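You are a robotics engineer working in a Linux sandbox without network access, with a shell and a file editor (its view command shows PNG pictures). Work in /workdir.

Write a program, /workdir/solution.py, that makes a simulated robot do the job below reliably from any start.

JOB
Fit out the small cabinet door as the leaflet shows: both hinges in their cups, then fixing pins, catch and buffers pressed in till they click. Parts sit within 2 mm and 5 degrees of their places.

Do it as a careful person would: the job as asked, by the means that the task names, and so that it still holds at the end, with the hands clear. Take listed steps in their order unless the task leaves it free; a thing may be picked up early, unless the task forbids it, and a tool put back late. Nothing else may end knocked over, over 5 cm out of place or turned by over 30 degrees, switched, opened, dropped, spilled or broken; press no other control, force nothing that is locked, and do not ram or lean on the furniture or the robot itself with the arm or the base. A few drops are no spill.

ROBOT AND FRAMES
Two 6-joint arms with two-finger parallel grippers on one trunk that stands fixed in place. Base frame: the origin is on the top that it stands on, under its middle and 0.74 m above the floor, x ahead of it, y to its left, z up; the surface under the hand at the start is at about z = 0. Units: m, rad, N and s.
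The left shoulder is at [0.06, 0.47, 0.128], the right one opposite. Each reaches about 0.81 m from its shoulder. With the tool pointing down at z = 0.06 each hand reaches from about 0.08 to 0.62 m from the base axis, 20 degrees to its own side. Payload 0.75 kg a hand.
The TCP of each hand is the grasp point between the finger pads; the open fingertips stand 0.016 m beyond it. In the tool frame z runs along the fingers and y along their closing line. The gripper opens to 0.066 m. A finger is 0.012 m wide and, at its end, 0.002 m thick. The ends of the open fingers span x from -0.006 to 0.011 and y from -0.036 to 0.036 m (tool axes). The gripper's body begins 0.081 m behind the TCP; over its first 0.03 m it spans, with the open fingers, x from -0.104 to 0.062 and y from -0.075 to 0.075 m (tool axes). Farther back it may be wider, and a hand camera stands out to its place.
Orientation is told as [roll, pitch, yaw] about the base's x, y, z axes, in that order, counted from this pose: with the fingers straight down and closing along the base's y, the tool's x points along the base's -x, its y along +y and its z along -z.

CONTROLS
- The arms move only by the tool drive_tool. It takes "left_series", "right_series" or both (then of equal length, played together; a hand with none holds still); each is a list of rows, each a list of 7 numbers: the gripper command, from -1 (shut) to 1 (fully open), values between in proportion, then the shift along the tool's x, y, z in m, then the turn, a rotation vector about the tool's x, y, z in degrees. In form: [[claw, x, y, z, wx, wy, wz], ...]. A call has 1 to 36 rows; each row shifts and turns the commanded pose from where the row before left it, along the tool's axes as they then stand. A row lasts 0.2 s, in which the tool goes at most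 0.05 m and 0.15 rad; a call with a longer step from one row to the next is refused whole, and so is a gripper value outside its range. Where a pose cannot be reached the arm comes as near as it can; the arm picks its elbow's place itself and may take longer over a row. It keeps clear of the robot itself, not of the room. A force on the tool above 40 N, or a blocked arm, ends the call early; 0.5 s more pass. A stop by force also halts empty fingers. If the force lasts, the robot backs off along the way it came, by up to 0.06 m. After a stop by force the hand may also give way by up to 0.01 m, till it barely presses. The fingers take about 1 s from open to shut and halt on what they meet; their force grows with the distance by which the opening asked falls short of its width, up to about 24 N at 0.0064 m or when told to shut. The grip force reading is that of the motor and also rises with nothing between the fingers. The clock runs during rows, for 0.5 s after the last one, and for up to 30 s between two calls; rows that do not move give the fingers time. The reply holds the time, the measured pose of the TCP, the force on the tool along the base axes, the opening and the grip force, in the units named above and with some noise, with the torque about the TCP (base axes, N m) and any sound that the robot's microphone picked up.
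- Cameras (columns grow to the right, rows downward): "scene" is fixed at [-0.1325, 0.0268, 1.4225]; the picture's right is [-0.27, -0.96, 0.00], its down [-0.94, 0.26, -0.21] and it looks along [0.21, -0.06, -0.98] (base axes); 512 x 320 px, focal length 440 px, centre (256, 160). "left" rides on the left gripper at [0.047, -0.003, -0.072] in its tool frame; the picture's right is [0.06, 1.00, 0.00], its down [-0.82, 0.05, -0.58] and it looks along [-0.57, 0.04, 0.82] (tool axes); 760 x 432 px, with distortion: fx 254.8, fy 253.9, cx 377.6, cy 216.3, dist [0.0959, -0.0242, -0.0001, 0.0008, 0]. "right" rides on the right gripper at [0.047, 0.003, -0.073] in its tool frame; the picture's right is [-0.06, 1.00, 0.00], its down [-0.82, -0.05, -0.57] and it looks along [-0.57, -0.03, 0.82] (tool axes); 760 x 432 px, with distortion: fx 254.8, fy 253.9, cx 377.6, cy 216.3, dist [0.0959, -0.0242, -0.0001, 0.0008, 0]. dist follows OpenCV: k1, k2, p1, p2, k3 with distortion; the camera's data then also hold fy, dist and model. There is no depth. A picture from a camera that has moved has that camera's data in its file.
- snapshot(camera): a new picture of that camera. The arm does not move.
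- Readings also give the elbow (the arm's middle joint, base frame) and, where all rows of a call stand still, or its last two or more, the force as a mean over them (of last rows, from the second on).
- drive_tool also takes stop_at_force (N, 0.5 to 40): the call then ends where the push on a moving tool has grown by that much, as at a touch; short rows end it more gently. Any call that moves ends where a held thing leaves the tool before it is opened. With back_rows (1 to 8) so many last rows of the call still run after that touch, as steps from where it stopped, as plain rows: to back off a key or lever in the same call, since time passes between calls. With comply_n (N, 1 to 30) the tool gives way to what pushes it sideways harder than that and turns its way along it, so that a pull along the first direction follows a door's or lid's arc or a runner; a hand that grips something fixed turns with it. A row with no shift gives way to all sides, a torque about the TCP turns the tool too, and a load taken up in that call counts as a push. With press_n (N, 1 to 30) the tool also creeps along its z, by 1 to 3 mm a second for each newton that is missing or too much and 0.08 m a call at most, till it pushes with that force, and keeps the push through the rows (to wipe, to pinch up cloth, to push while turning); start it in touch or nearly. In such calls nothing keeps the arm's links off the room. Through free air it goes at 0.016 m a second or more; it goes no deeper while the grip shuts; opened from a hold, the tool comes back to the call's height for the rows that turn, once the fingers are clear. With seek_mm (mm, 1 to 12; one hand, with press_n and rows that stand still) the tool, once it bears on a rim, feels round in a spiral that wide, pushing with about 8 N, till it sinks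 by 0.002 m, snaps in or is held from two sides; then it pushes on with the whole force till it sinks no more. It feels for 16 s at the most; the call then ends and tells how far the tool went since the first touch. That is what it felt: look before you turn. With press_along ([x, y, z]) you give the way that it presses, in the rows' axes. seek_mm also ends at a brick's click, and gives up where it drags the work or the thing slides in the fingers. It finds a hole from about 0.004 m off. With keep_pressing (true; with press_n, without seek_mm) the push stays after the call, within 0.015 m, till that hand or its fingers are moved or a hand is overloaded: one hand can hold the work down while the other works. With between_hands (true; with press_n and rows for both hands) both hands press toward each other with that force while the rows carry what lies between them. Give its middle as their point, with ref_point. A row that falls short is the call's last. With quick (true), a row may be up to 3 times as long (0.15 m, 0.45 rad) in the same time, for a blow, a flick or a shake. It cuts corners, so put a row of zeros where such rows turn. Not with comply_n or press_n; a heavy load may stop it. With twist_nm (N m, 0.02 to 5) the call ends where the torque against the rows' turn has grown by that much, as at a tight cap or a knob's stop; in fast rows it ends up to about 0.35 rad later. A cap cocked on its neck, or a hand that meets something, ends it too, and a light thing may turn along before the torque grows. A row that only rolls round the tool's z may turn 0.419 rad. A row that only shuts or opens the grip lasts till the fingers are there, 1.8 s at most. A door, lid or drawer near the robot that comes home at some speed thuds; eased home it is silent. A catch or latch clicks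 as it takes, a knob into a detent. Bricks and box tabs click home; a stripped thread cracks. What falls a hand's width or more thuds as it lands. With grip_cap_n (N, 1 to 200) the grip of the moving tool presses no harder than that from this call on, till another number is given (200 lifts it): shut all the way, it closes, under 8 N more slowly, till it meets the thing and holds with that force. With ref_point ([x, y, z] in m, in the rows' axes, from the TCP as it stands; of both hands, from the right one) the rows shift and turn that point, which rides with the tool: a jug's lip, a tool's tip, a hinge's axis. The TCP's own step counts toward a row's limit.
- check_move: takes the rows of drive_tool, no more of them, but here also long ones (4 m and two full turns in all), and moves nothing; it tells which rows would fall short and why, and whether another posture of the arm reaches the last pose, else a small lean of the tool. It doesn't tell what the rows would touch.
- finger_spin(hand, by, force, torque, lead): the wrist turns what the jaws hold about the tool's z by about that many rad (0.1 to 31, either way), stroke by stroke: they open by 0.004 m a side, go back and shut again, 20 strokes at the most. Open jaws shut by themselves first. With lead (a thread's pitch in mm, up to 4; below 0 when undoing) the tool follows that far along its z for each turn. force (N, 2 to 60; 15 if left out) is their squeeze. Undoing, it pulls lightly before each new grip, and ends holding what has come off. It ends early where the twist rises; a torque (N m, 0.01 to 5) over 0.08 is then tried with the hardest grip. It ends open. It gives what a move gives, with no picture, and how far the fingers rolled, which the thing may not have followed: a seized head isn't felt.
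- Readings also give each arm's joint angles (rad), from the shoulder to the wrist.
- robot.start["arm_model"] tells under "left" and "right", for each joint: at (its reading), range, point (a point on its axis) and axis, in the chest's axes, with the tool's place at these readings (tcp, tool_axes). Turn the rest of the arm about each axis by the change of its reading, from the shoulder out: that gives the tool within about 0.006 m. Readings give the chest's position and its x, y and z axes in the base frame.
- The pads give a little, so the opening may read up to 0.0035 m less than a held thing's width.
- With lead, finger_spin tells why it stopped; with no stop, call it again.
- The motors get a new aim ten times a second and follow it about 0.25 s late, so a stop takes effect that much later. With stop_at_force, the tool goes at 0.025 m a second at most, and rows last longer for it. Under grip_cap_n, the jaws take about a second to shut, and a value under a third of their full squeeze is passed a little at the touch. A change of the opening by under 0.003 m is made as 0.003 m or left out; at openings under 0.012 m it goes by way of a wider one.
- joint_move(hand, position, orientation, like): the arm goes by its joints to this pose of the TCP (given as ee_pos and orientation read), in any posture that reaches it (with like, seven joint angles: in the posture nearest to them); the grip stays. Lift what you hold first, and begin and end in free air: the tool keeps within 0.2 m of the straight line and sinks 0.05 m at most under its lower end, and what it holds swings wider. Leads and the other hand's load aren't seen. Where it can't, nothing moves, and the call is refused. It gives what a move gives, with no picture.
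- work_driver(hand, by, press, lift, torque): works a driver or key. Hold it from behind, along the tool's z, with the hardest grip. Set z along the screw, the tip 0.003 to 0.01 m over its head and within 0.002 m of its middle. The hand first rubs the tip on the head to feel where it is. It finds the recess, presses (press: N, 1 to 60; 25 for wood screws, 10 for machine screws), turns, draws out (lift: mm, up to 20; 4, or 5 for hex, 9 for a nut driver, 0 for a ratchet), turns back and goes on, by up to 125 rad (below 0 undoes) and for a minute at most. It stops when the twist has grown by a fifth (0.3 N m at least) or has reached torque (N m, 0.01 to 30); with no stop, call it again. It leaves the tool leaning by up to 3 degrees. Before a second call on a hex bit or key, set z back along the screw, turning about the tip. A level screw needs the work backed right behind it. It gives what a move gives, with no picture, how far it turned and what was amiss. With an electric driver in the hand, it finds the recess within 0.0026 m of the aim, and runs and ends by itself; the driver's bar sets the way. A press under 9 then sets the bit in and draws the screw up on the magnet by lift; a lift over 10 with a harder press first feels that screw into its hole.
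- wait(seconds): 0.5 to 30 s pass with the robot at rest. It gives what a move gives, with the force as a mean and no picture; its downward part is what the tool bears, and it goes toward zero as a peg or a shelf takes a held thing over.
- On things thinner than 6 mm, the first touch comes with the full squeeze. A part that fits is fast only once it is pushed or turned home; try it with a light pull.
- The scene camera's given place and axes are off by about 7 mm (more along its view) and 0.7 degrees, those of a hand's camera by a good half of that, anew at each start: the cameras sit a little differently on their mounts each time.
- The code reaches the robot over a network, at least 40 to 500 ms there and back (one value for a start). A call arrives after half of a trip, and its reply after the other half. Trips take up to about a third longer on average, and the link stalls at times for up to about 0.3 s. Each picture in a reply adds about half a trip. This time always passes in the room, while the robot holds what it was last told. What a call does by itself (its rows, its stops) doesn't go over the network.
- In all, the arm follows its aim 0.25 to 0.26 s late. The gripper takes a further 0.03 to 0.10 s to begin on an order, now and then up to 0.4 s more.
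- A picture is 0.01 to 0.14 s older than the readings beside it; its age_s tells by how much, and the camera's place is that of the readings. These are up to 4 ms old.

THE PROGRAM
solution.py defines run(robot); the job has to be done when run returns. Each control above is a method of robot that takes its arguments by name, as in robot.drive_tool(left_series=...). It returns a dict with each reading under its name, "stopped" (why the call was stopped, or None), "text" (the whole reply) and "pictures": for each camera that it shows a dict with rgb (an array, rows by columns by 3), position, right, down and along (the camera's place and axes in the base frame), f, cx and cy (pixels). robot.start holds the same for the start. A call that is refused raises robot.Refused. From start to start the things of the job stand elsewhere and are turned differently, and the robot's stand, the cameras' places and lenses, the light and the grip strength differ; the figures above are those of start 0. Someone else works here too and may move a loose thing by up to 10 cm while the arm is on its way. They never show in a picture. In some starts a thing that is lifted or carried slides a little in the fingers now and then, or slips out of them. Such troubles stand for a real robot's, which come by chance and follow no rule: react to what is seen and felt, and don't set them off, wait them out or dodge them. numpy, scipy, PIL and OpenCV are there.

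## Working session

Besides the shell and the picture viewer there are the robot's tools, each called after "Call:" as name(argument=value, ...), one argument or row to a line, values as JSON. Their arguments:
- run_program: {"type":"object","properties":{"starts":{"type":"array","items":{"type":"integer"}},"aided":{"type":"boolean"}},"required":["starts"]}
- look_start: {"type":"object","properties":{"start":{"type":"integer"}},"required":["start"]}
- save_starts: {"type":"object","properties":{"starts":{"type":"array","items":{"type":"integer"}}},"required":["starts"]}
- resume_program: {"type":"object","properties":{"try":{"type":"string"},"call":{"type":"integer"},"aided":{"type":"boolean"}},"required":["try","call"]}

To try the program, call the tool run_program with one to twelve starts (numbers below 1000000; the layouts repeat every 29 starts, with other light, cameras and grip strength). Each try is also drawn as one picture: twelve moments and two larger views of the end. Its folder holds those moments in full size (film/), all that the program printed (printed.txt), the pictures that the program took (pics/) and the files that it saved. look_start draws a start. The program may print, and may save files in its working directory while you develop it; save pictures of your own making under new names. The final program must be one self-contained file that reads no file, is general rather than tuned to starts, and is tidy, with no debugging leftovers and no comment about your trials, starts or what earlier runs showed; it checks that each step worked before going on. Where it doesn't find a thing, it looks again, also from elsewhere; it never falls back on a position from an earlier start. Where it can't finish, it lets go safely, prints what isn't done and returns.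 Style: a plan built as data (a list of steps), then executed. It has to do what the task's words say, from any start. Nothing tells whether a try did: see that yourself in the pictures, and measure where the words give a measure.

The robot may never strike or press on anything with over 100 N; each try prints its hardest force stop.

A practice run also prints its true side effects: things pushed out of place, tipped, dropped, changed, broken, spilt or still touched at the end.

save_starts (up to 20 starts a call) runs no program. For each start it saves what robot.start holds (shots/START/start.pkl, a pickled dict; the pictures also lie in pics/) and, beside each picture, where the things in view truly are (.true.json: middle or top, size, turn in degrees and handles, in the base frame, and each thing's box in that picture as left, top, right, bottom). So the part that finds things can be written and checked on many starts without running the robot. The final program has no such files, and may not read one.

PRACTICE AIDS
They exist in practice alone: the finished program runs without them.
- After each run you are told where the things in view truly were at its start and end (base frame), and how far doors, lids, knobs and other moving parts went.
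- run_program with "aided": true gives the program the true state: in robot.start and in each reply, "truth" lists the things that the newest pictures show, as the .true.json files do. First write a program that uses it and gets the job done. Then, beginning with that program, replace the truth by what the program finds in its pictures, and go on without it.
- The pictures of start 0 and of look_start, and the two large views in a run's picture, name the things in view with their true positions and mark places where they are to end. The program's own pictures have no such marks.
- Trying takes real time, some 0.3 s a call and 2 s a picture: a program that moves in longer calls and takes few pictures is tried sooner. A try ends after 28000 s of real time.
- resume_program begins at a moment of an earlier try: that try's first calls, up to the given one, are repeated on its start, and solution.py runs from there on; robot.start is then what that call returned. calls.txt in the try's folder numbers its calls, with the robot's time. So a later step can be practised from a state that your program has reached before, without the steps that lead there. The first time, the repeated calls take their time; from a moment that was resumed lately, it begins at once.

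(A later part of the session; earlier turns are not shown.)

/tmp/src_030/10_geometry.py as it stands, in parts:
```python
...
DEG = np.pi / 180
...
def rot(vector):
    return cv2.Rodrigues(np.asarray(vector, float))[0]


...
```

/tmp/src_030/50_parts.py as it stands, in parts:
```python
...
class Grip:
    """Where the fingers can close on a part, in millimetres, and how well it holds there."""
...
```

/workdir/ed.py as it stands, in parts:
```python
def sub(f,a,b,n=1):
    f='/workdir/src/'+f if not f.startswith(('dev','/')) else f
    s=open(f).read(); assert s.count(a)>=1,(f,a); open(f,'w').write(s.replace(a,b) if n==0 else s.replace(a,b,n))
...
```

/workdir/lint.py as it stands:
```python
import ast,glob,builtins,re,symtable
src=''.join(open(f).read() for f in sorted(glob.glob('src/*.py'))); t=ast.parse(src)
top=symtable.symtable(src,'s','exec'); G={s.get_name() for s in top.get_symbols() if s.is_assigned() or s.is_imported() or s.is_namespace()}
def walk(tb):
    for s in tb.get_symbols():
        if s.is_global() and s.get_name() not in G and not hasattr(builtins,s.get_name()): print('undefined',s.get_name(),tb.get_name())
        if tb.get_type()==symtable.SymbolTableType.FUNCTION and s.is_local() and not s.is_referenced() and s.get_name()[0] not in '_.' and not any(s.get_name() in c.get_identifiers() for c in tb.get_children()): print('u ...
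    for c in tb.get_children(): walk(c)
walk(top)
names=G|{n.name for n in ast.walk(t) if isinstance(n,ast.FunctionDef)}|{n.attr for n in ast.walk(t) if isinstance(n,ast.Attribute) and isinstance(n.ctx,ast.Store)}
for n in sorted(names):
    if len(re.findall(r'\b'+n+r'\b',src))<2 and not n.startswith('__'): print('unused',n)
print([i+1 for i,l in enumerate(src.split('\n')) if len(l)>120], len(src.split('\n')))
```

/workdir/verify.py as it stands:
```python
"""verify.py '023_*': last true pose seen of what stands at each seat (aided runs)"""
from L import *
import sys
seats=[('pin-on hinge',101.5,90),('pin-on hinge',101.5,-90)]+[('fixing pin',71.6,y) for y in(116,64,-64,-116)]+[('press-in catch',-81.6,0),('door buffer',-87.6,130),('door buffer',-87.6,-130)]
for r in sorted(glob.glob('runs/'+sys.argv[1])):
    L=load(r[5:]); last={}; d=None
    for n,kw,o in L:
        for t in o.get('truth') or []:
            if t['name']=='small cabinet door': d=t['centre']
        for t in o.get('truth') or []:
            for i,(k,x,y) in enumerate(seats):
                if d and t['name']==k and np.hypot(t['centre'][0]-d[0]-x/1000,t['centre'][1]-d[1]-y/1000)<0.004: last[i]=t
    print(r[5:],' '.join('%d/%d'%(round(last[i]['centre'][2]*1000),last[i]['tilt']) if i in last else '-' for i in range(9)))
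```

```bash
cd /workdir && cat src/50_parts.py
```

```text
# ---------------------------------------------------------------- the parts
# A part's axes: z runs up out of its hole, and the origin is in the face that it is seated on.

@dataclass(eq=False)
class Grip:
    """Where the fingers can close on a part, in millimetres, and how well it holds there."""
    centre: tuple
    axis: np.ndarray
    width: float
    merit: float = 1.0


def round_grips(head, shaft, length, middle):
    """Grips on a round part that lies with its x up, given its diameters; the lesser ones are for tight places."""
    places = ((5.5, head, 1.0), (0, head, 0.45), (10.5, head, 0.4), (-9.5, shaft, 0.3))
    rolls = ((0, 1.0), (13, 0.6), (-13, 0.6), (24, 0.3), (-24, 0.3))
    across = [Grip((0, 0, z), heading((90 + roll) * DEG), width, merit * upright)
              for z, width, merit in places for roll, upright in rolls]
    along = [Grip((0, y, middle), rot(Y * roll * DEG) @ UP, length, merit * upright)
             for y, merit in ((0, 0.4), (2.5, 0.2), (-2.5, 0.2)) for roll, upright in rolls[:3]]
    askew = [Grip((0, 0, z), rot(X * side * skew * DEG) @ Y, width, merit) for side in (1, -1)
             for skew, z, width, merit in ((20, 5, head + 2.5, 0.25), (40, 4, head + 4, 0.15), (72, middle, length, 0.1))]
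    return across + along + askew


@dataclass(eq=False)
class Kind:
    name: str
    count: int              # how many the leaflet lists
    solids: list            # convex pieces, as points
    rests: list             # the ways that it lies on a level face, as turns; the usual one first
    grips: list             # the first one is the one that it is fitted with
    leans: tuple            # the hand's lean in degrees when it takes the part to fit it
    proud: float = 0.0      # how far it stands out of its seat till it is pressed
    symmetry: int = 1       # in how many turns about its z it looks the same
    faces: list = None      # the pieces that show in a picture, where others mirror the table
    marks: list = ()        # round marks and holes on those faces
    colour: str = "grey"
    tone: tuple = (0, 9)    # how light it looks against the door's white

    def __post_init__(self):
        self.faces = self.faces or self.solids
        self.points = np.concatenate(self.solids)
        self.boxes = np.array([[solid.min(axis=0), solid.max(axis=0)] for solid in self.solids])
        self.corners = np.concatenate([block(*box.T / MM) for box in self.boxes])
        self.middle = (self.points.min(axis=0) + self.points.max(axis=0)) / 2
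        self.radius = np.linalg.norm(self.points - self.middle, axis=1).max()
        self.depth, self.top = -self.points[:, 2].min(), self.points[:, 2].max()

    def lying(self, place, yaw, rest=None):
        """The pose with its middle over a place on a level face."""
        axes = rot(UP * yaw) @ (self.rests[0] if rest is None else rest)
        lift = -np.min(self.points @ axes[2])
        return frame(place + UP * lift - (axes @ self.middle) * [1, 1, 0], axes)

    def righted(self, pose, up=UP):
        """Of the poses that look the same, the one whose x points most nearly up."""
        step = 2 * np.pi / self.symmetry
        return pose @ frame(axes=rot(UP * step * np.round(bearing(up @ pose[:3, :3]) / step)))

    def tipped(self, pose):
        """By how much a pose is turned about its y from the usual way to lie."""
        return wrap(bearing(pose[2, [2, 0]]) - bearing(self.rests[0][2, [2, 0]]))

    def odds(self, pose):
        """A factor that favours the usual way to lie over others that look about as good."""
        return 1 - 0.15 * ramp(abs(self.tipped(pose)), 8 * DEG, 60 * DEG)


def lying_over(*degrees):
    return [rot(-Y * angle * DEG) for angle in degrees]


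FLANGE = np.concatenate([turned([(4.3, 0), (4.3, 2)], x, y, 12) for x in (-15.8, -6.4) for y in (-30.3, 30.3)])
HINGE = Kind("hinge", 2, [turned([(17.5, -11.5), (17.5, 0)]), FLANGE, block((3.6, 55.4), (-8.1, 8.1), (4, 18.8))],
             rests=lying_over(0, -24),
             grips=[*(Grip((x, 0, 13), Y, 16.2, merit) for x, merit in ((23, 1.0), (36, 0.6), (48, 0.3))),
                    *(Grip((-11.1, y, 1), X, 18, 0.25) for y in (28, -28))],
             leans=(25, 19, 30, 12),
             faces=[block((3.6, 55.4), (-8.1, 8.1), [18.8]), FLANGE],
             marks=[turned([(3.6, 2)], -11, y) for y in (26, -26)] + [turned([(3.9, 18.8)], x) for x in (27.5, 45.4)])
PIN = Kind("pin", 4, [turned([(6, 0), (6, 9), (5.3, 10)]), turned([(3, 0), (3, -9.5), (1.1, -12.6)])],
           rests=lying_over(90, 180), grips=round_grips(12, 6, 22.6, -1.3), leans=(52, 49), proud=0.0065,
           symmetry=360, colour="black", tone=(0, 0.32))
BUFFER = Kind("buffer", 2, [turned([(7.5, 0), (7.5, 8.6), (4, 10.5)]), turned([(4, 0), (4, -7), (2.5, -9)])],
              rests=lying_over(90, 64, 180), grips=round_grips(15, 8, 19.5, 0.75), leans=(52, 49), proud=0.0025,
              symmetry=360, tone=(0.36, 0.85))
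CATCH_CASE = [block((-8, 8), (-23, 23), (0, 12.4)),
              *(turned([(2.5, 0), (2.5, -7), (0.8, -10)], 0, y) for y in (16, -16))]
CATCH = Kind("catch", 1, [*CATCH_CASE, block((-5, 5), (-14, 14), (12.4, 13.6))], rests=lying_over(90, 54, 180),
             grips=[Grip((0, 0, 7), Y, 46), Grip((0, 0, 6.8), UP, 13.6), Grip((0, 0, 6.2), X, 16),
                    Grip((0, 0, 1), Y, 46, 0.4), Grip((0, 0, 12), Y, 46, 0.4),
                    *(Grip((0, y, 1.8), UP, 23.6, 0.3) for y in (16, -16))],
             leans=(52, 49), proud=0.003, symmetry=2, faces=CATCH_CASE, colour="red")


@dataclass(eq=False)
class Part:
    kind: Kind
    pose: np.ndarray
    match: float = 0.0      # the share of its outline that the pictures bore out

    @property
    def place(self):
        return carry(self.pose, self.kind.middle)

    @property
    def bodies(self):
        return [carry(self.pose, solid) for solid in self.kind.solids]

    @property
    def bottom(self):
        return carry(self.pose, self.kind.points)[:, 2].min()


def hull(pixels):
    """Indices of the points on their convex outline, in the order that keeps it on the right."""
    return cv2.convexHull(np.float32(pixels), returnPoints=False)[:, 0]


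def outline(view, kind, pose):
    """Points of a part that lie on an edge in the picture, and the edge's outward direction there."""
    rings = [piece[hull(view.project(carry(pose, piece)))] for piece in [*kind.faces, *kind.marks]]
    corners = [view.project(carry(pose, ring)) for ring in rings]
    sides = [np.roll(ring, -1, axis=0) - ring for ring in corners]
    normals = [unit(side[:, ::-1] * [1, -1]) for side in sides]
    points, across = [], []
    for index, ring in enumerate(rings):
        lengths = np.r_[0, np.cumsum(np.linalg.norm(sides[index], axis=1))]
        count = int(np.clip(lengths[-1] / 2.5, 8, 90))
        at = np.interp((np.arange(count) + 0.5) / count * lengths[-1], lengths, np.arange(len(lengths)))
        first, share = np.minimum(at.astype(int), len(ring) - 1), at[:, None] % 1
        spots = ring[first] * (1 - share) + np.roll(ring, -1, axis=0)[first] * share
        beyond = view.project(carry(pose, spots)) + normals[index][first]
        shown = np.ones(count, bool)
        for other in range(len(kind.faces) if index < len(kind.faces) else 0):
            depth = np.einsum("nmi,mi->nm", beyond[:, None] - corners[other], normals[other]).max(axis=1)
            shown &= (depth > 0.5) | (other == index)
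        points.append(spots[shown])
        across.append(normals[index][first][shown])
    return np.concatenate(points), np.concatenate(across)


def part_edges(view, kind, pixels, across, reach):
    """Near each pixel of an outline: the offset of the clearest edge, its strength, and if it is in view."""
    offsets = np.arange(-reach - 1.5, reach + 1.6, 0.5)
    spots = pixels[:, None] + offsets[:, None] * across[:, None]
    light = sample(view.light, spots, 0)
    tint = sample(-2.5 * view.redness if kind.colour == "red" else view.warmth, spots, 0)
    step = (light[:, 4:] - light[:, :-4]) / (light.mean(axis=1, keepdims=True) + 15)
    step = (step if kind.colour == "black" else np.abs(step)) + 1.2 * (tint[:, 4:] - tint[:, :-4])
    rows = np.arange(len(pixels))
    peak = 1 + np.argmax(step[:, 1:-1] * (1 - 0.4 * (offsets[3:-3] / reach) ** 2), axis=1)
    before, top, after = (step[rows, peak + k] for k in (-1, 0, 1))
    between = np.clip(0.25 * (before - after) / np.minimum(before - 2 * top + after, -1e-6), -0.5, 0.5)
    return offsets[2:-2][peak] + between, top, sample(view.free, pixels, 0) > 0.99


def fit_part(views, kind, pose, spread, reach=4.0):
    """Bring a pose onto the edges in some views; spread is how far it may be off, as a 6 x 6 root."""
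    guess, bloom = pose, 0.0
    prior = np.diag(np.r_[np.zeros(6), 0.4 ** -2])
    prior[:6, :6] = np.linalg.inv(spread @ spread.T)
    for reach in np.round(np.geomspace(reach, 2, 2 + int(reach / 2)) * 2) / 2:
        seen = []
        for view in views:
            points, across = outline(view, kind, pose)
            pixels = view.project(carry(pose, points))
            offset, strength, shown = part_edges(view, kind, pixels, across, reach)
            seen.append((view, points[shown], (pixels + offset[:, None] * across)[shown], across[shown],
                         ramp(strength[shown], 0.03, 0.12), shown.mean()))

        def misses(change):
            moved = nudged(pose, change[:6])
            return np.concatenate([np.sum((view.project(carry(moved, points)) - edges) * across, axis=1)
                                   for view, points, edges, across, *_ in seen]) + bloom + change[6]

        clear = np.concatenate([entry[4] for entry in seen])
        if len(clear) < 8:
            return Part(kind, guess)
        for tolerance in reach / np.array([2, 3, 4]):
            miss, slope = gradient(misses, 7)
            trust = 0.5 * clear / (1 + (miss / tolerance) ** 2) / tolerance ** 2
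            step = -np.linalg.solve(slope.T @ (slope * trust[:, None]) + prior,
                                    slope.T @ (trust * miss) + prior @ np.r_[twist_between(guess, pose), bloom])
            pose, bloom = nudged(pose, step[:6]), bloom + step[6]
    in_view = max(entry[5] for entry in seen)
    return Part(kind, pose, np.mean(clear * (np.abs(miss) < 1.0)) * ramp(in_view, 0.2, 0.8))


def silhouette(view, kind, pose):
    return [cv2.convexHull(np.float32(view.project(carry(pose, face)))) for face in kind.faces]


def likeness(view, kind, on_door):
    """For each pixel, from 0 to 1, how much it looks like this kind of part and not like what lies under it."""
    if kind.colour == "red":
        return ramp(view.redness, 0.04, 0.10) * view.free
    white = morphed(view.light, cv2.MORPH_CLOSE, 61) + 1
    if kind.colour == "black":
        stands_out = ramp(view.light / white, 0.93, 0.78)
    elif kind is HINGE:
        rough = ramp(morphed(view.light, cv2.MORPH_GRADIENT, 3) / white, 0.04, 0.08)
        stands_out = morphed(rough * on_door * view.free, cv2.MORPH_CLOSE, 15)
    else:
        crisp = convex_patches((view.crispness > 0.018) * morphed(on_door * view.free, cv2.MORPH_ERODE, 13), 8)
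        stands_out = morphed(convex_patches(morphed(crisp, cv2.MORPH_DILATE, 15), 0), cv2.MORPH_ERODE, 19)
    grey = ramp(view.warmth, 0.32, 0.16) * ramp(view.redness, -0.14, -0.08)
    return (grey * np.where(on_door, stands_out, 1) * view.free).astype(np.float32)


def edge_field(light):
    """The edges' directions as doubled angles, so that their sign does not count."""
    slope = slopes(light)
    doubled = (slope / (np.abs(slope) + 1e-6)) ** 2 * ramp(np.abs(slope) / (light + 15), 0.01, 0.04)
    return cv2.GaussianBlur(np.dstack([doubled.real, doubled.imag]).astype(np.float32), (0, 0), 1.5)


def match_blob(view, kind, features, box, level):
    """The lying poses that best explain the patch in a box of the picture, each with its score."""
    centre = box[:2] + box[2:] / 2
    found = []
    for rest, yaw in itertools.product(kind.rests, range(0, 360, 10 if kind is HINGE else 15)):
        if abs(rest[2, 2]) > 0.99 and yaw * kind.symmetry >= 360:
            continue
        pose = kind.lying(UP * level, yaw * DEG, rest)
        height = carry(pose, np.concatenate(kind.faces).mean(axis=0))[2]
        start = view.on_level(centre, height)
        pose = shifted(pose, start * [1, 1, 0])
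        shapes = silhouette(view, kind, pose)
        corners = np.concatenate(shapes)[:, 0]
        low = np.floor(corners.min(axis=0)) - 5
        size = np.int32(corners.max(axis=0) - low + 6)
        if size.max() > 360:
            continue
        inside = np.zeros(size[::-1], np.float32)
        for shape in shapes:
            cv2.fillPoly(inside, [np.int32((shape - low) * 16)], 1, shift=4)
        around = cv2.dilate(inside, np.ones((7, 7))) - inside
        edges = edge_field(100 * inside + 50)
        template = np.dstack([inside / inside.sum() - 0.7 * around / around.sum(), 0.6 * edges / np.sum(edges ** 2)])
        play = np.int32(np.abs(box[2:] - size + 10) / 2 + 0.12 * size + 2)
        window = cv2.warpAffine(features, np.c_[np.eye(2), play - low], tuple(size + 2 * play), flags=cv2.INTER_NEAREST)
        _, score, _, shift = cv2.minMaxLoc(cv2.matchTemplate(window, template, cv2.TM_CCORR))
        found.append((score * kind.odds(pose), shifted(pose, view.on_level(centre + shift - play, height) - start)))
    return sorted(found, key=lambda entry: -entry[0])


def resemblance(view, part, like):
    """How well the pixels within a part's outline suit it, from 0 to 1."""
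    shapes = silhouette(view, part.kind, part.pose)
    inside = view.filled(shapes) * view.free > 0
    around = (view.filled(shapes, 14) - view.filled(shapes, 6)) * view.free > 0
    if not inside.any() or not around.any():
        return 0.0
    white = view.light * np.where(view.warmth > 0.2, np.where(view.redness < -0.05, 1.4, 2.2), 1)
    tone = np.median(view.light[inside]) / (np.percentile(white[around], 65) + 1)
    darkest, lightest = part.kind.tone
    return (ramp(like[inside].mean(), 0.3, 0.7)
            * ramp(tone, darkest - 0.15, darkest) * ramp(tone, lightest + 0.15, lightest))


def best_first(parts):
    return sorted(parts, key=lambda part: -part.match)


def distinct(parts):
    """Of parts that take up the same room, only the first."""
    def clash(first, second):
        return (np.linalg.norm((first.place - second.place)[:2]) < 0.009
                or box_distance(carry(inverse(first.pose), second.place[None]), first.kind.boxes)[0] < 0.004)

    kept = []
    for part in parts:
        if not any(clash(other, part) for other in kept):
            kept.append(part)
    return kept


def levelled(part, level):
    """The part lying flat on a level face where it nearly does; else None."""
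    tilt = np.cross(max((part.pose[:3, :3] @ rest[2] for rest in part.kind.rests), key=lambda up: up[2]), UP)
    pose = nudged(part.pose, np.r_[0, 0, 0, tilt])
    pose = shifted(pose, part.place - carry(pose, part.kind.middle))
    gap = Part(part.kind, pose).bottom - level
    if np.linalg.norm(tilt) * part.kind.radius < 0.0025 and gap < 0.0025 and (gap > -0.005 or not level):
        return shifted(pose, -UP * gap)
    return None


def find_parts(view, door, wanted, kinds):
    """The parts that lie loose in a view, at places for which wanted(place) holds."""
    on_door = view.filled([view.around(carry(door, DOOR_RIM))], 2)
    edges = edge_field(view.light) * (view.free * ramp(view.crispness, 0.004, 0.014))[..., None]
    found = []
    for kind in kinds:
        like = likeness(view, kind, on_door)
        joined = morphed(morphed(like > 0.6, cv2.MORPH_CLOSE, 9 if kind is HINGE else 1), cv2.MORPH_OPEN, 4)
        for *box, area in cv2.connectedComponentsWithStats(np.uint8(joined))[2][1:]:
            box = np.array(box, float)
            centre = box[:2] + box[2:] / 2
            level = DOOR_TOP * (from_rim(door, view.on_level(centre, DOOR_TOP)) < 0)
            place = view.on_level(centre, level + 0.008)
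            usual = sum(map(cv2.contourArea, silhouette(view, kind, kind.lying(place - UP * 0.008, 0))))
            if not 0.2 < area / (usual + 1) < 4 or not wanted(place):
                continue
            for _ in range(1 + int(area / usual / 1.3)):
                tried = [fit_part([view], kind, pose, leeway(4, 1, 4, 10), 5 if kind is HINGE else 3)
                         for score, pose in match_blob(view, kind, np.dstack([like, edges]), box, level)[:4]
                         if score > 0.45]
                tried = [Part(kind, part.pose, part.match * kind.odds(part.pose) * resemblance(view, part, like))
                         for part in tried]
                part = max(tried, key=lambda part: part.match, default=None)
                if part is None or part.match < 0.4:
                    break
                like = like * (1 - view.filled(silhouette(view, kind, part.pose), 1))
                found.append(part)
    return found
```

```bash
cd /workdir && python3 - <<'E'
from ed import *
sub('50_parts.py','''    askew = [Grip((0, 0, z), rot(X * side * skew * DEG) @ Y, width, merit) for side in (1, -1)
             for skew, z, width, merit in ((20, 5, head + 2.5, 0.25), (40, 4, head + 4, 0.15), (72, middle, length, 0.1))]
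''','''    skews = ((20, 5, head + 2.5, 0.25), (40, 4, head + 4, 0.15), (72, middle, length, 0.1))
    askew = [Grip((0, 0, z), rot(X * side * skew * DEG) @ Y, width, merit)
             for side in (1, -1) for skew, z, width, merit in skews]
''')
E
python3 lint.py | tail -1; ./mk.sh; python3 -c "print(11600%29, 14500%29)"
```

```text
[] 1954
2123 solution.py
0 0
```

Call:
run_program(
  starts=[11600,11601,11602,11603,11604,11605,11606,11607,11608,11609,11610,11611],
  aided=true,
)

```text
start 11600: the program ran to its end; ended at 1372 s after 950 calls; force stops 0; side effects: none; picture: runs/033_start11600/film.png
truly, at the start (base frame, m): pin-on hinge middle [0.099, 0.229, 0.015], turned 80.0 degrees; pin-on hinge middle [0.344, 0.371, 0.015], turned -127.0 degrees; fixing pin middle [0.141, 0.072, 0.006], turned -77.0 degrees; fixing pin middle [0.369, -0.393, 0.006], turned -56.0 degrees; fixing pin middle [0.282, -0.409, 0.006], turned -5.0 degrees; door buffer middle [0.374, -0.156, 0.008], turned 129.0 degrees; press-in catch middle [0.139, -0.1, 0.014], turned -159.0 degrees; small cabinet door middle [0.28, 0.025, 0.009], turned -90.0 degrees; cabinet door leaflet middle [0.563, 0.046, 0.133], turned -87.0 degrees
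truly, at the end (base frame, m): pin-on hinge middle [0.382, -0.066, 0.022], turned -90.0 degrees; pin-on hinge middle [0.382, 0.114, 0.022], turned -90.0 degrees; fixing pin middle [0.352, -0.04, 0.019], turned 47.0 degrees; fixing pin middle [0.352, -0.092, 0.019], turned -31.0 degrees; door buffer middle [0.193, -0.106, 0.019], turned -131.0 degrees; door buffer middle [0.193, 0.154, 0.019], turned 11.0 degrees; press-in catch middle [0.199, 0.024, 0.021], turned -90.0 degrees; small cabinet door middle [0.281, 0.024, 0.009], turned -90.0 degrees
hinge 2: the hinge has moved
The door is fitted out.

start 11601: the program ran to its end; ended at 1261 s after 884 calls; force stops 0; side effects: none; picture: runs/033_start11601/film.png
truly, at the start (base frame, m): pin-on hinge middle [0.181, 0.23, 0.015], turned 0.0 degrees; pin-on hinge middle [0.305, 0.244, 0.015], turned -118.0 degrees; fixing pin middle [0.354, -0.337, 0.006], turned 114.0 degrees; press-in catch middle [0.107, -0.164, 0.008], turned -69.0 degrees; cabinet door leaflet middle [0.544, 0.131, 0.133], turned -82.0 degrees
truly, at the end (base frame, m): pin-on hinge middle [0.382, 0.114, 0.022], turned -91.0 degrees; pin-on hinge middle [0.382, -0.066, 0.021], turned -90.0 degrees; fixing pin middle [0.352, -0.04, 0.019], turned 73.0 degrees; fixing pin middle [0.352, -0.092, 0.019], turned 1.0 degrees; door buffer middle [0.193, 0.154, 0.019], turned 41.0 degrees; press-in catch middle [0.199, 0.024, 0.021], turned -90.0 degrees; cabinet door leaflet middle [0.544, 0.131, 0.133], turned -82.0 degrees; small cabinet door middle [0.281, 0.024, 0.009], turned -90.0 degrees
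hinge 1: the hinge has moved
The door is fitted out.

start 11602: the program ran to its end; ended at 1423 s after 893 calls; force stops 0; side effects: none; picture: runs/033_start11602/film.png
truly, at the start (base frame, m): pin-on hinge middle [0.391, 0.201, 0.015], turned -42.0 degrees; pin-on hinge middle [0.079, 0.133, 0.015], turned -5.0 degrees; fixing pin middle [0.511, -0.336, 0.006], turned 24.0 degrees; fixing pin middle [0.089, -0.081, 0.006], turned 156.0 degrees; door buffer middle [0.381, -0.355, 0.008], turned 36.0 degrees; door buffer middle [0.183, -0.113, 0.008], turned 1.0 degrees; press-in catch middle [0.169, -0.214, 0.008], turned 76.0 degrees; small cabinet door middle [0.33, -0.025, 0.009], turned -90.0 degrees; cabinet door leaflet middle [0.581, 0.026, 0.133], turned -88.0 degrees
truly, at the end (base frame, m): pin-on hinge middle [0.431, 0.065, 0.021], turned -90.0 degrees; pin-on hinge middle [0.431, -0.115, 0.022], turned -90.0 degrees; fixing pin middle [0.401, 0.039, 0.019], turned -150.0 degrees; fixing pin middle [0.402, -0.089, 0.019], turned 116.0 degrees; fixing pin middle [0.402, -0.141, 0.019], turned -153.0 degrees; fixing pin middle [0.401, 0.091, 0.02], turned -152.0 degrees; door buffer middle [0.241, 0.105, 0.019], turned 90.0 degrees; door buffer middle [0.242, -0.155, 0.019], turned 0.0 degrees; press-in catch middle [0.248, -0.025, 0.021], turned -90.0 degrees; small cabinet door middle [0.33, -0.025, 0.009], turned -90.0 degrees
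catch: the catch cannot be laid on the door
the catch cannot be laid on the door
The door is fitted out.

start 11603: the program ran to its end; ended at 1246 s after 922 calls; force stops 0; side effects: none; picture: runs/033_start11603/film.png
truly, at the start (base frame, m): pin-on hinge middle [0.28, 0.403, 0.015], turned -176.0 degrees; pin-on hinge middle [0.064, 0.145, 0.015], turned 39.0 degrees; fixing pin middle [0.095, -0.134, 0.006], turned -109.0 degrees; fixing pin middle [0.159, -0.184, 0.006], turned 30.0 degrees; fixing pin middle [0.295, -0.274, 0.006], turned -42.0 degrees; fixing pin middle [0.086, -0.024, 0.006], turned 13.0 degrees; door buffer middle [0.417, -0.241, 0.008], turned -11.0 degrees; door buffer middle [0.406, -0.292, 0.008], turned -20.0 degrees; press-in catch middle [0.163, -0.316, 0.008], turned -42.0 degrees; small cabinet door middle [0.33, -0.025, 0.009], turned -90.0 degrees; cabinet door leaflet middle [0.569, 0.078, 0.133], turned -91.0 degrees
truly, at the end (base frame, m): pin-on hinge middle [0.431, 0.065, 0.022], turned -90.0 degrees; pin-on hinge middle [0.431, -0.114, 0.022], turned -89.0 degrees; fixing pin middle [0.402, -0.14, 0.019], turned 135.0 degrees; fixing pin middle [0.401, 0.04, 0.019], turned -120.0 degrees; fixing pin middle [0.402, -0.088, 0.019], turned -163.0 degrees; fixing pin middle [0.401, 0.092, 0.019], turned 147.0 degrees; door buffer middle [0.243, -0.155, 0.019], turned 1.0 degrees; door buffer middle [0.242, 0.105, 0.019], turned -91.0 degrees; press-in catch middle [0.248, -0.025, 0.021], turned -90.0 degrees; small cabinet door middle [0.33, -0.025, 0.009], turned -90.0 degrees; cabinet door leaflet middle [0.569, 0.078, 0.133], turned -91.0 degrees
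The door is fitted out.

start 11604: the program ran to its end; ended at 1162 s after 887 calls; force stops 0; side effects: none; picture: runs/033_start11604/film.png
truly, at the start (base frame, m): pin-on hinge middle [0.381, 0.212, 0.015], turned 50.0 degrees; pin-on hinge middle [0.093, 0.226, 0.015], turned -35.0 degrees; door buffer middle [0.423, -0.337, 0.008], turned -16.0 degrees; door buffer middle [0.391, -0.436, 0.008], turned -87.0 degrees; press-in catch middle [0.38, -0.267, 0.008], turned 85.0 degrees; cabinet door leaflet middle [0.587, -0.093, 0.133], turned -84.0 degrees; small cabinet door middle [0.33, -0.025, 0.009], turned -90.0 degrees; fittings box leaflet middle [0.558, 0.82, 0.133], turned -90.0 degrees
truly, at the end (base frame, m): pin-on hinge middle [0.431, 0.064, 0.022], turned -90.0 degrees; pin-on hinge middle [0.431, -0.115, 0.022], turned -90.0 degrees; fixing pin middle [0.402, -0.089, 0.019], turned 93.0 degrees; fixing pin middle [0.402, -0.141, 0.019], turned 164.0 degrees; fixing pin middle [0.402, 0.091, 0.019], turned 151.0 degrees; fixing pin middle [0.402, 0.039, 0.019], turned -124.0 degrees; door buffer middle [0.242, -0.155, 0.019], turned -2.0 degrees; door buffer middle [0.242, 0.105, 0.019], turned 0.0 degrees; press-in catch middle [0.248, -0.025, 0.021], turned -89.0 degrees; small cabinet door middle [0.33, -0.025, 0.009], turned -90.0 degrees; cabinet door leaflet middle [0.587, -0.093, 0.133], turned -84.0 degrees
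The door is fitted out.

start 11605: the program ran to its end; ended at 1551 s after 879 calls; force stops 0; side effects: none; picture: runs/033_start11605/film.png
truly, at the start (base frame, m): pin-on hinge middle [0.311, 0.396, 0.015], turned 51.0 degrees; pin-on hinge middle [0.159, 0.185, 0.015], turned -26.0 degrees; fixing pin middle [0.354, -0.496, 0.006], turned 60.0 degrees; fixing pin middle [0.47, -0.413, 0.006], turned -35.0 degrees; fixing pin middle [0.266, -0.441, 0.006], turned -158.0 degrees; door buffer middle [0.21, -0.337, 0.008], turned -68.0 degrees; door buffer middle [0.385, -0.293, 0.008], turned -105.0 degrees; press-in catch middle [0.22, -0.49, 0.008], turned -169.0 degrees; fittings box leaflet middle [0.559, 0.82, 0.133], turned -90.0 degrees
truly, at the end (base frame, m): pin-on hinge middle [0.432, 0.065, 0.022], turned -89.0 degrees; pin-on hinge middle [0.432, -0.115, 0.021], turned -90.0 degrees; fixing pin middle [0.402, 0.039, 0.019], turned -124.0 degrees; fixing pin middle [0.402, -0.089, 0.019], turned -148.0 degrees; fixing pin middle [0.402, 0.091, 0.019], turned 57.0 degrees; fixing pin middle [0.402, -0.141, 0.019], turned 140.0 degrees; door buffer middle [0.243, -0.155, 0.019], turned 60.0 degrees; door buffer middle [0.243, 0.105, 0.019], turned 15.0 degrees; press-in catch middle [0.249, -0.025, 0.021], turned -90.0 degrees; small cabinet door middle [0.331, -0.025, 0.009], turned -90.0 degrees
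hinge 2: the hinge has moved
The door is fitted out.

start 11606: the program ran to its end; ended at 1397 s after 883 calls; force stops 0; side effects: none; picture: runs/033_start11606/film.png
truly, at the start (base frame, m): pin-on hinge middle [0.26, 0.289, 0.013], turned -9.0 degrees; pin-on hinge middle [0.241, 0.453, 0.015], turned -144.0 degrees; fixing pin middle [0.343, -0.292, 0.006], turned 11.0 degrees; door buffer middle [0.232, -0.387, 0.008], turned 24.0 degrees; press-in catch middle [0.337, -0.403, 0.008], turned 39.0 degrees
truly, at the end (base frame, m): pin-on hinge middle [0.382, -0.065, 0.022], turned -90.0 degrees; pin-on hinge middle [0.382, 0.115, 0.022], turned -90.0 degrees; fixing pin middle [0.352, -0.091, 0.019], turned -147.0 degrees; fixing pin middle [0.352, -0.04, 0.019], turned 88.0 degrees; door buffer middle [0.193, -0.106, 0.019], turned -31.0 degrees; door buffer middle [0.193, 0.154, 0.019], turned -33.0 degrees; press-in catch middle [0.199, 0.024, 0.021], turned -90.0 degrees; small cabinet door middle [0.281, 0.025, 0.009], turned -90.0 degrees
The door is fitted out.

start 11607: the program ran to its end; ended at 1328 s after 925 calls; force stops 0; side effects: none; picture: runs/033_start11607/film.png
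truly, at the start (base frame, m): pin-on hinge middle [0.292, 0.204, 0.016], turned 146.0 degrees; pin-on hinge middle [0.149, 0.344, 0.015], turned -70.0 degrees; fixing pin middle [0.281, -0.325, 0.006], turned 164.0 degrees; fixing pin middle [0.205, -0.44, 0.006], turned 115.0 degrees; fixing pin middle [0.395, -0.42, 0.006], turned 16.0 degrees; door buffer middle [0.214, -0.315, 0.008], turned 134.0 degrees; door buffer middle [0.154, -0.379, 0.008], turned 6.0 degrees; press-in catch middle [0.162, -0.133, 0.008], turned 176.0 degrees; small cabinet door middle [0.33, -0.025, 0.009], turned -90.0 degrees; cabinet door leaflet middle [0.563, -0.081, 0.133], turned -93.0 degrees
truly, at the end (base frame, m): pin-on hinge middle [0.432, -0.115, 0.022], turned -91.0 degrees; pin-on hinge middle [0.432, 0.065, 0.022], turned -90.0 degrees; fixing pin middle [0.402, -0.089, 0.019], turned 137.0 degrees; fixing pin middle [0.402, -0.141, 0.019], turned -143.0 degrees; fixing pin middle [0.402, 0.039, 0.019], turned -153.0 degrees; fixing pin middle [0.402, 0.091, 0.019], turned 132.0 degrees; door buffer middle [0.243, -0.155, 0.019], turned -85.0 degrees; door buffer middle [0.242, 0.105, 0.019], turned -22.0 degrees; press-in catch middle [0.248, -0.025, 0.021], turned -90.0 degrees; cabinet door leaflet middle [0.563, -0.081, 0.133], turned -93.0 degrees; small cabinet door middle [0.33, -0.025, 0.009], turned -90.0 degrees
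The door is fitted out.

start 11608: the program ran to its end; ended at 1279 s after 927 calls; force stops 0; side effects: none; picture: runs/033_start11608/film.png
truly, at the start (base frame, m): pin-on hinge middle [0.169, 0.342, 0.016], turned -151.0 degrees; pin-on hinge middle [0.344, 0.202, 0.015], turned 13.0 degrees; fixing pin middle [0.431, -0.286, 0.006], turned 105.0 degrees; fixing pin middle [0.397, -0.271, 0.006], turned -100.0 degrees; door buffer middle [0.276, -0.477, 0.008], turned 149.0 degrees; press-in catch middle [0.158, -0.244, 0.008], turned -96.0 degrees; fittings box leaflet middle [0.508, 0.82, 0.133], turned -90.0 degrees; cabinet door leaflet middle [0.55, 0.097, 0.133], turned -84.0 degrees; small cabinet door middle [0.28, -0.025, 0.009], turned -90.0 degrees
truly, at the end (base frame, m): pin-on hinge middle [0.381, 0.066, 0.021], turned -90.0 degrees; pin-on hinge middle [0.381, -0.114, 0.022], turned -90.0 degrees; fixing pin middle [0.352, 0.04, 0.019], turned -93.0 degrees; fixing pin middle [0.352, -0.088, 0.019], turned 151.0 degrees; fixing pin middle [0.352, -0.14, 0.02], turned -15.0 degrees; door buffer middle [0.192, -0.154, 0.019], turned -162.0 degrees; press-in catch middle [0.198, -0.024, 0.021], turned -90.0 degrees; cabinet door leaflet middle [0.55, 0.097, 0.133], turned -84.0 degrees; small cabinet door middle [0.28, -0.024, 0.009], turned -90.0 degrees
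hinge 1: the hinge has moved
buffer 2: the buffer slipped out of the fingers
The door is fitted out.

start 11609: the program ran to its end; ended at 1503 s after 903 calls; force stops 0; side effects: none; picture: runs/033_start11609/film.png
truly, at the start (base frame, m): pin-on hinge middle [0.141, 0.332, 0.015], turned 66.0 degrees; pin-on hinge middle [0.411, 0.213, 0.015], turned -100.0 degrees; fixing pin middle [0.325, -0.403, 0.006], turned 8.0 degrees; door buffer middle [0.334, -0.29, 0.008], turned -99.0 degrees; press-in catch middle [0.236, -0.26, 0.008], turned -5.0 degrees; small cabinet door middle [0.28, -0.075, 0.009], turned -90.0 degrees; cabinet door leaflet middle [0.534, -0.07, 0.133], turned -99.0 degrees
truly, at the end (base frame, m): pin-on hinge middle [0.381, 0.014, 0.022], turned -90.0 degrees; pin-on hinge middle [0.381, -0.166, 0.021], turned -89.0 degrees; fixing pin middle [0.351, -0.011, 0.02], turned -150.0 degrees; fixing pin middle [0.351, -0.14, 0.02], turned -123.0 degrees; fixing pin middle [0.351, 0.041, 0.019], turned 80.0 degrees; fixing pin middle [0.351, -0.191, 0.019], turned 168.0 degrees; door buffer middle [0.192, 0.055, 0.019], turned 31.0 degrees; press-in catch middle [0.198, -0.075, 0.021], turned -90.0 degrees; small cabinet door middle [0.28, -0.075, 0.009], turned -90.0 degrees; cabinet door leaflet middle [0.534, -0.07, 0.133], turned -99.0 degrees; fittings box leaflet middle [0.509, 0.77, 0.133], turned -90.0 degrees
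The door is fitted out.

start 11610: the program ran to its end; ended at 1209 s after 875 calls; force stops 0; side effects: none; picture: runs/033_start11610/film.png
truly, at the start (base frame, m): pin-on hinge middle [0.373, 0.217, 0.015], turned 29.0 degrees; pin-on hinge middle [0.41, 0.355, 0.015], turned -22.0 degrees; fixing pin middle [0.199, -0.241, 0.006], turned 148.0 degrees; fixing pin middle [0.361, -0.378, 0.006], turned -85.0 degrees; fixing pin middle [0.073, -0.071, 0.006], turned -97.0 degrees; fixing pin middle [0.402, -0.351, 0.006], turned 1.0 degrees; door buffer middle [0.186, -0.112, 0.008], turned -21.0 degrees; door buffer middle [0.189, -0.435, 0.008], turned -6.0 degrees; press-in catch middle [0.205, -0.322, 0.008], turned -54.0 degrees; small cabinet door middle [0.33, -0.025, 0.009], turned -90.0 degrees; cabinet door leaflet middle [0.574, 0.086, 0.133], turned -90.0 degrees
truly, at the end (base frame, m): pin-on hinge middle [0.431, 0.065, 0.022], turned -90.0 degrees; pin-on hinge middle [0.431, -0.115, 0.021], turned -91.0 degrees; fixing pin middle [0.402, 0.091, 0.019], turned -180.0 degrees; fixing pin middle [0.401, -0.089, 0.019], turned 123.0 degrees; fixing pin middle [0.401, 0.039, 0.019], turned 176.0 degrees; fixing pin middle [0.401, -0.141, 0.019], turned -150.0 degrees; door buffer middle [0.242, -0.154, 0.019], turned -2.0 degrees; door buffer middle [0.242, 0.106, 0.019], turned 0.0 degrees; press-in catch middle [0.248, -0.025, 0.021], turned -90.0 degrees; cabinet door leaflet middle [0.574, 0.086, 0.133], turned -90.0 degrees; small cabinet door middle [0.33, -0.025, 0.009], turned -90.0 degrees
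The door is fitted out.

start 11611: the program ran to its end; ended at 1285 s after 870 calls; force stops 0; side effects: none; picture: runs/033_start11611/film.png
truly, at the start (base frame, m): pin-on hinge middle [0.232, 0.358, 0.015], turned -57.0 degrees; pin-on hinge middle [0.109, 0.13, 0.015], turned 172.0 degrees; fixing pin middle [0.38, -0.204, 0.006], turned 35.0 degrees; fixing pin middle [0.43, -0.294, 0.006], turned -70.0 degrees; fixing pin middle [0.377, -0.347, 0.006], turned 175.0 degrees; fixing pin middle [0.378, -0.311, 0.006], turned -162.0 degrees; door buffer middle [0.276, -0.453, 0.007], turned 0.0 degrees; door buffer middle [0.208, -0.479, 0.008], turned -90.0 degrees; press-in catch middle [0.204, -0.421, 0.008], turned 88.0 degrees; fittings box leaflet middle [0.558, 0.82, 0.133], turned -90.0 degrees
truly, at the end (base frame, m): pin-on hinge middle [0.432, 0.065, 0.022], turned -90.0 degrees; pin-on hinge middle [0.432, -0.115, 0.022], turned -90.0 degrees; fixing pin middle [0.402, 0.091, 0.019], turned 180.0 degrees; fixing pin middle [0.402, -0.141, 0.019], turned -15.0 degrees; fixing pin middle [0.402, -0.089, 0.02], turned 148.0 degrees; fixing pin middle [0.402, 0.039, 0.019], turned -136.0 degrees; door buffer middle [0.243, -0.155, 0.019], turned 121.0 degrees; door buffer middle [0.242, 0.105, 0.019], turned 0.0 degrees; press-in catch middle [0.248, -0.025, 0.021], turned -90.0 degrees; small cabinet door middle [0.33, -0.025, 0.009], turned -90.0 degrees; cabinet door leaflet middle [0.584, -0.088, 0.133], turned -82.0 degrees
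hinge 1: the hinge has moved
The door is fitted out.
```

```bash
cd /workdir && python3 verify.py '033_*' | tail -30; python3 an32.py '033_*' | tail -30; grep -n "cannot be laid" runs/033_start11602/trace.txt
```

```text
033_start11600 22/0 22/0 19/0 19/0 19/1 19/0 21/0 19/0 19/0
033_start11601 22/0 21/2 19/0 19/0 19/1 19/1 21/0 19/0 19/0
033_start11602 21/1 22/1 20/0 19/0 19/0 19/1 21/0 19/0 19/0
033_start11603 22/0 22/0 19/0 19/1 19/0 19/0 21/0 19/0 19/0
033_start11604 22/0 22/0 19/0 19/0 19/0 19/0 21/0 19/0 19/0
033_start11605 22/0 21/1 19/0 19/0 19/1 19/0 21/0 19/0 19/0
033_start11606 22/0 22/1 19/0 19/0 19/1 19/0 21/0 19/0 19/0
033_start11607 22/0 22/0 19/0 19/0 19/0 19/0 21/0 19/0 19/0
033_start11608 21/1 22/0 19/0 19/0 19/0 20/1 21/0 19/0 19/0
033_start11609 22/0 21/1 19/0 20/0 20/1 19/1 21/0 19/0 19/0
033_start11610 22/1 21/1 19/0 19/1 19/1 19/1 21/0 19/0 19/0
033_start11611 22/1 22/0 19/0 19/0 20/2 19/0 21/0 19/0 19/0
033_start11600 stages {'hinge 2': 2} inserts {} presses {} noway 2 maxF 21 fetch 0.176
033_start11601 stages {'hinge 1': 2} inserts {} presses {} noway 0 maxF 21 fetch 0.1957
033_start11602 stages {'catch': 2} inserts {} presses {} noway 0 maxF 23 fetch 0.1204
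033_start11603 stages {} inserts {} presses {} noway 0 maxF 24 fetch 0.121
033_start11604 stages {} inserts {} presses {} noway 0 maxF 18 fetch 0.2088
033_start11605 stages {'hinge 2': 2} inserts {} presses {} noway 0 maxF 18 fetch 0.0987
033_start11606 stages {} inserts {} presses {} noway 0 maxF 25 fetch 0.1954
033_start11607 stages {} inserts {} presses {} noway 21 maxF 24 fetch 0.1468
033_start11608 stages {'hinge 1': 2, 'buffer 2': 3} inserts {} presses {} noway 0 maxF 21 fetch 0.2849
033_start11609 stages {} inserts {} presses {} noway 1 maxF 21 fetch 0.1158
033_start11610 stages {} inserts {} presses {} noway 0 maxF 21 fetch 0.1734
033_start11611 stages {'hinge 1': 2} inserts {} presses {} noway 6 maxF 21 fetch 0.226
click F ('pin', 'press') (48, [9.2, 11.1, 13.0, 15.4, 17.5])
click F ('catch', 'press') (12, [18.1, 18.18, 20.8, 23.43, 24.0])
click F ('buffer', 'press') (24, [8.4, 14.44, 17.3, 20.94, 23.4])
left hinge (24, [-2.3, -1.68, -1.0, -0.29, 0.1])
left pin (48, [-1.6, -0.9, -0.0, 0.93, 1.9])
left catch (12, [-1.2, -0.78, -0.05, 0.3, 0.7])
left buffer (24, [-1.6, -1.04, -0.2, 0.3, 1.0])
613: 660   1069    !! lay_down the catch cannot be laid on the door
614: 660   1069   !! stage the catch cannot be laid on the door
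615: 660   1069  !! fit the catch cannot be laid on the door
619: 661   1071   !! lay_down the catch cannot be laid on the door
```

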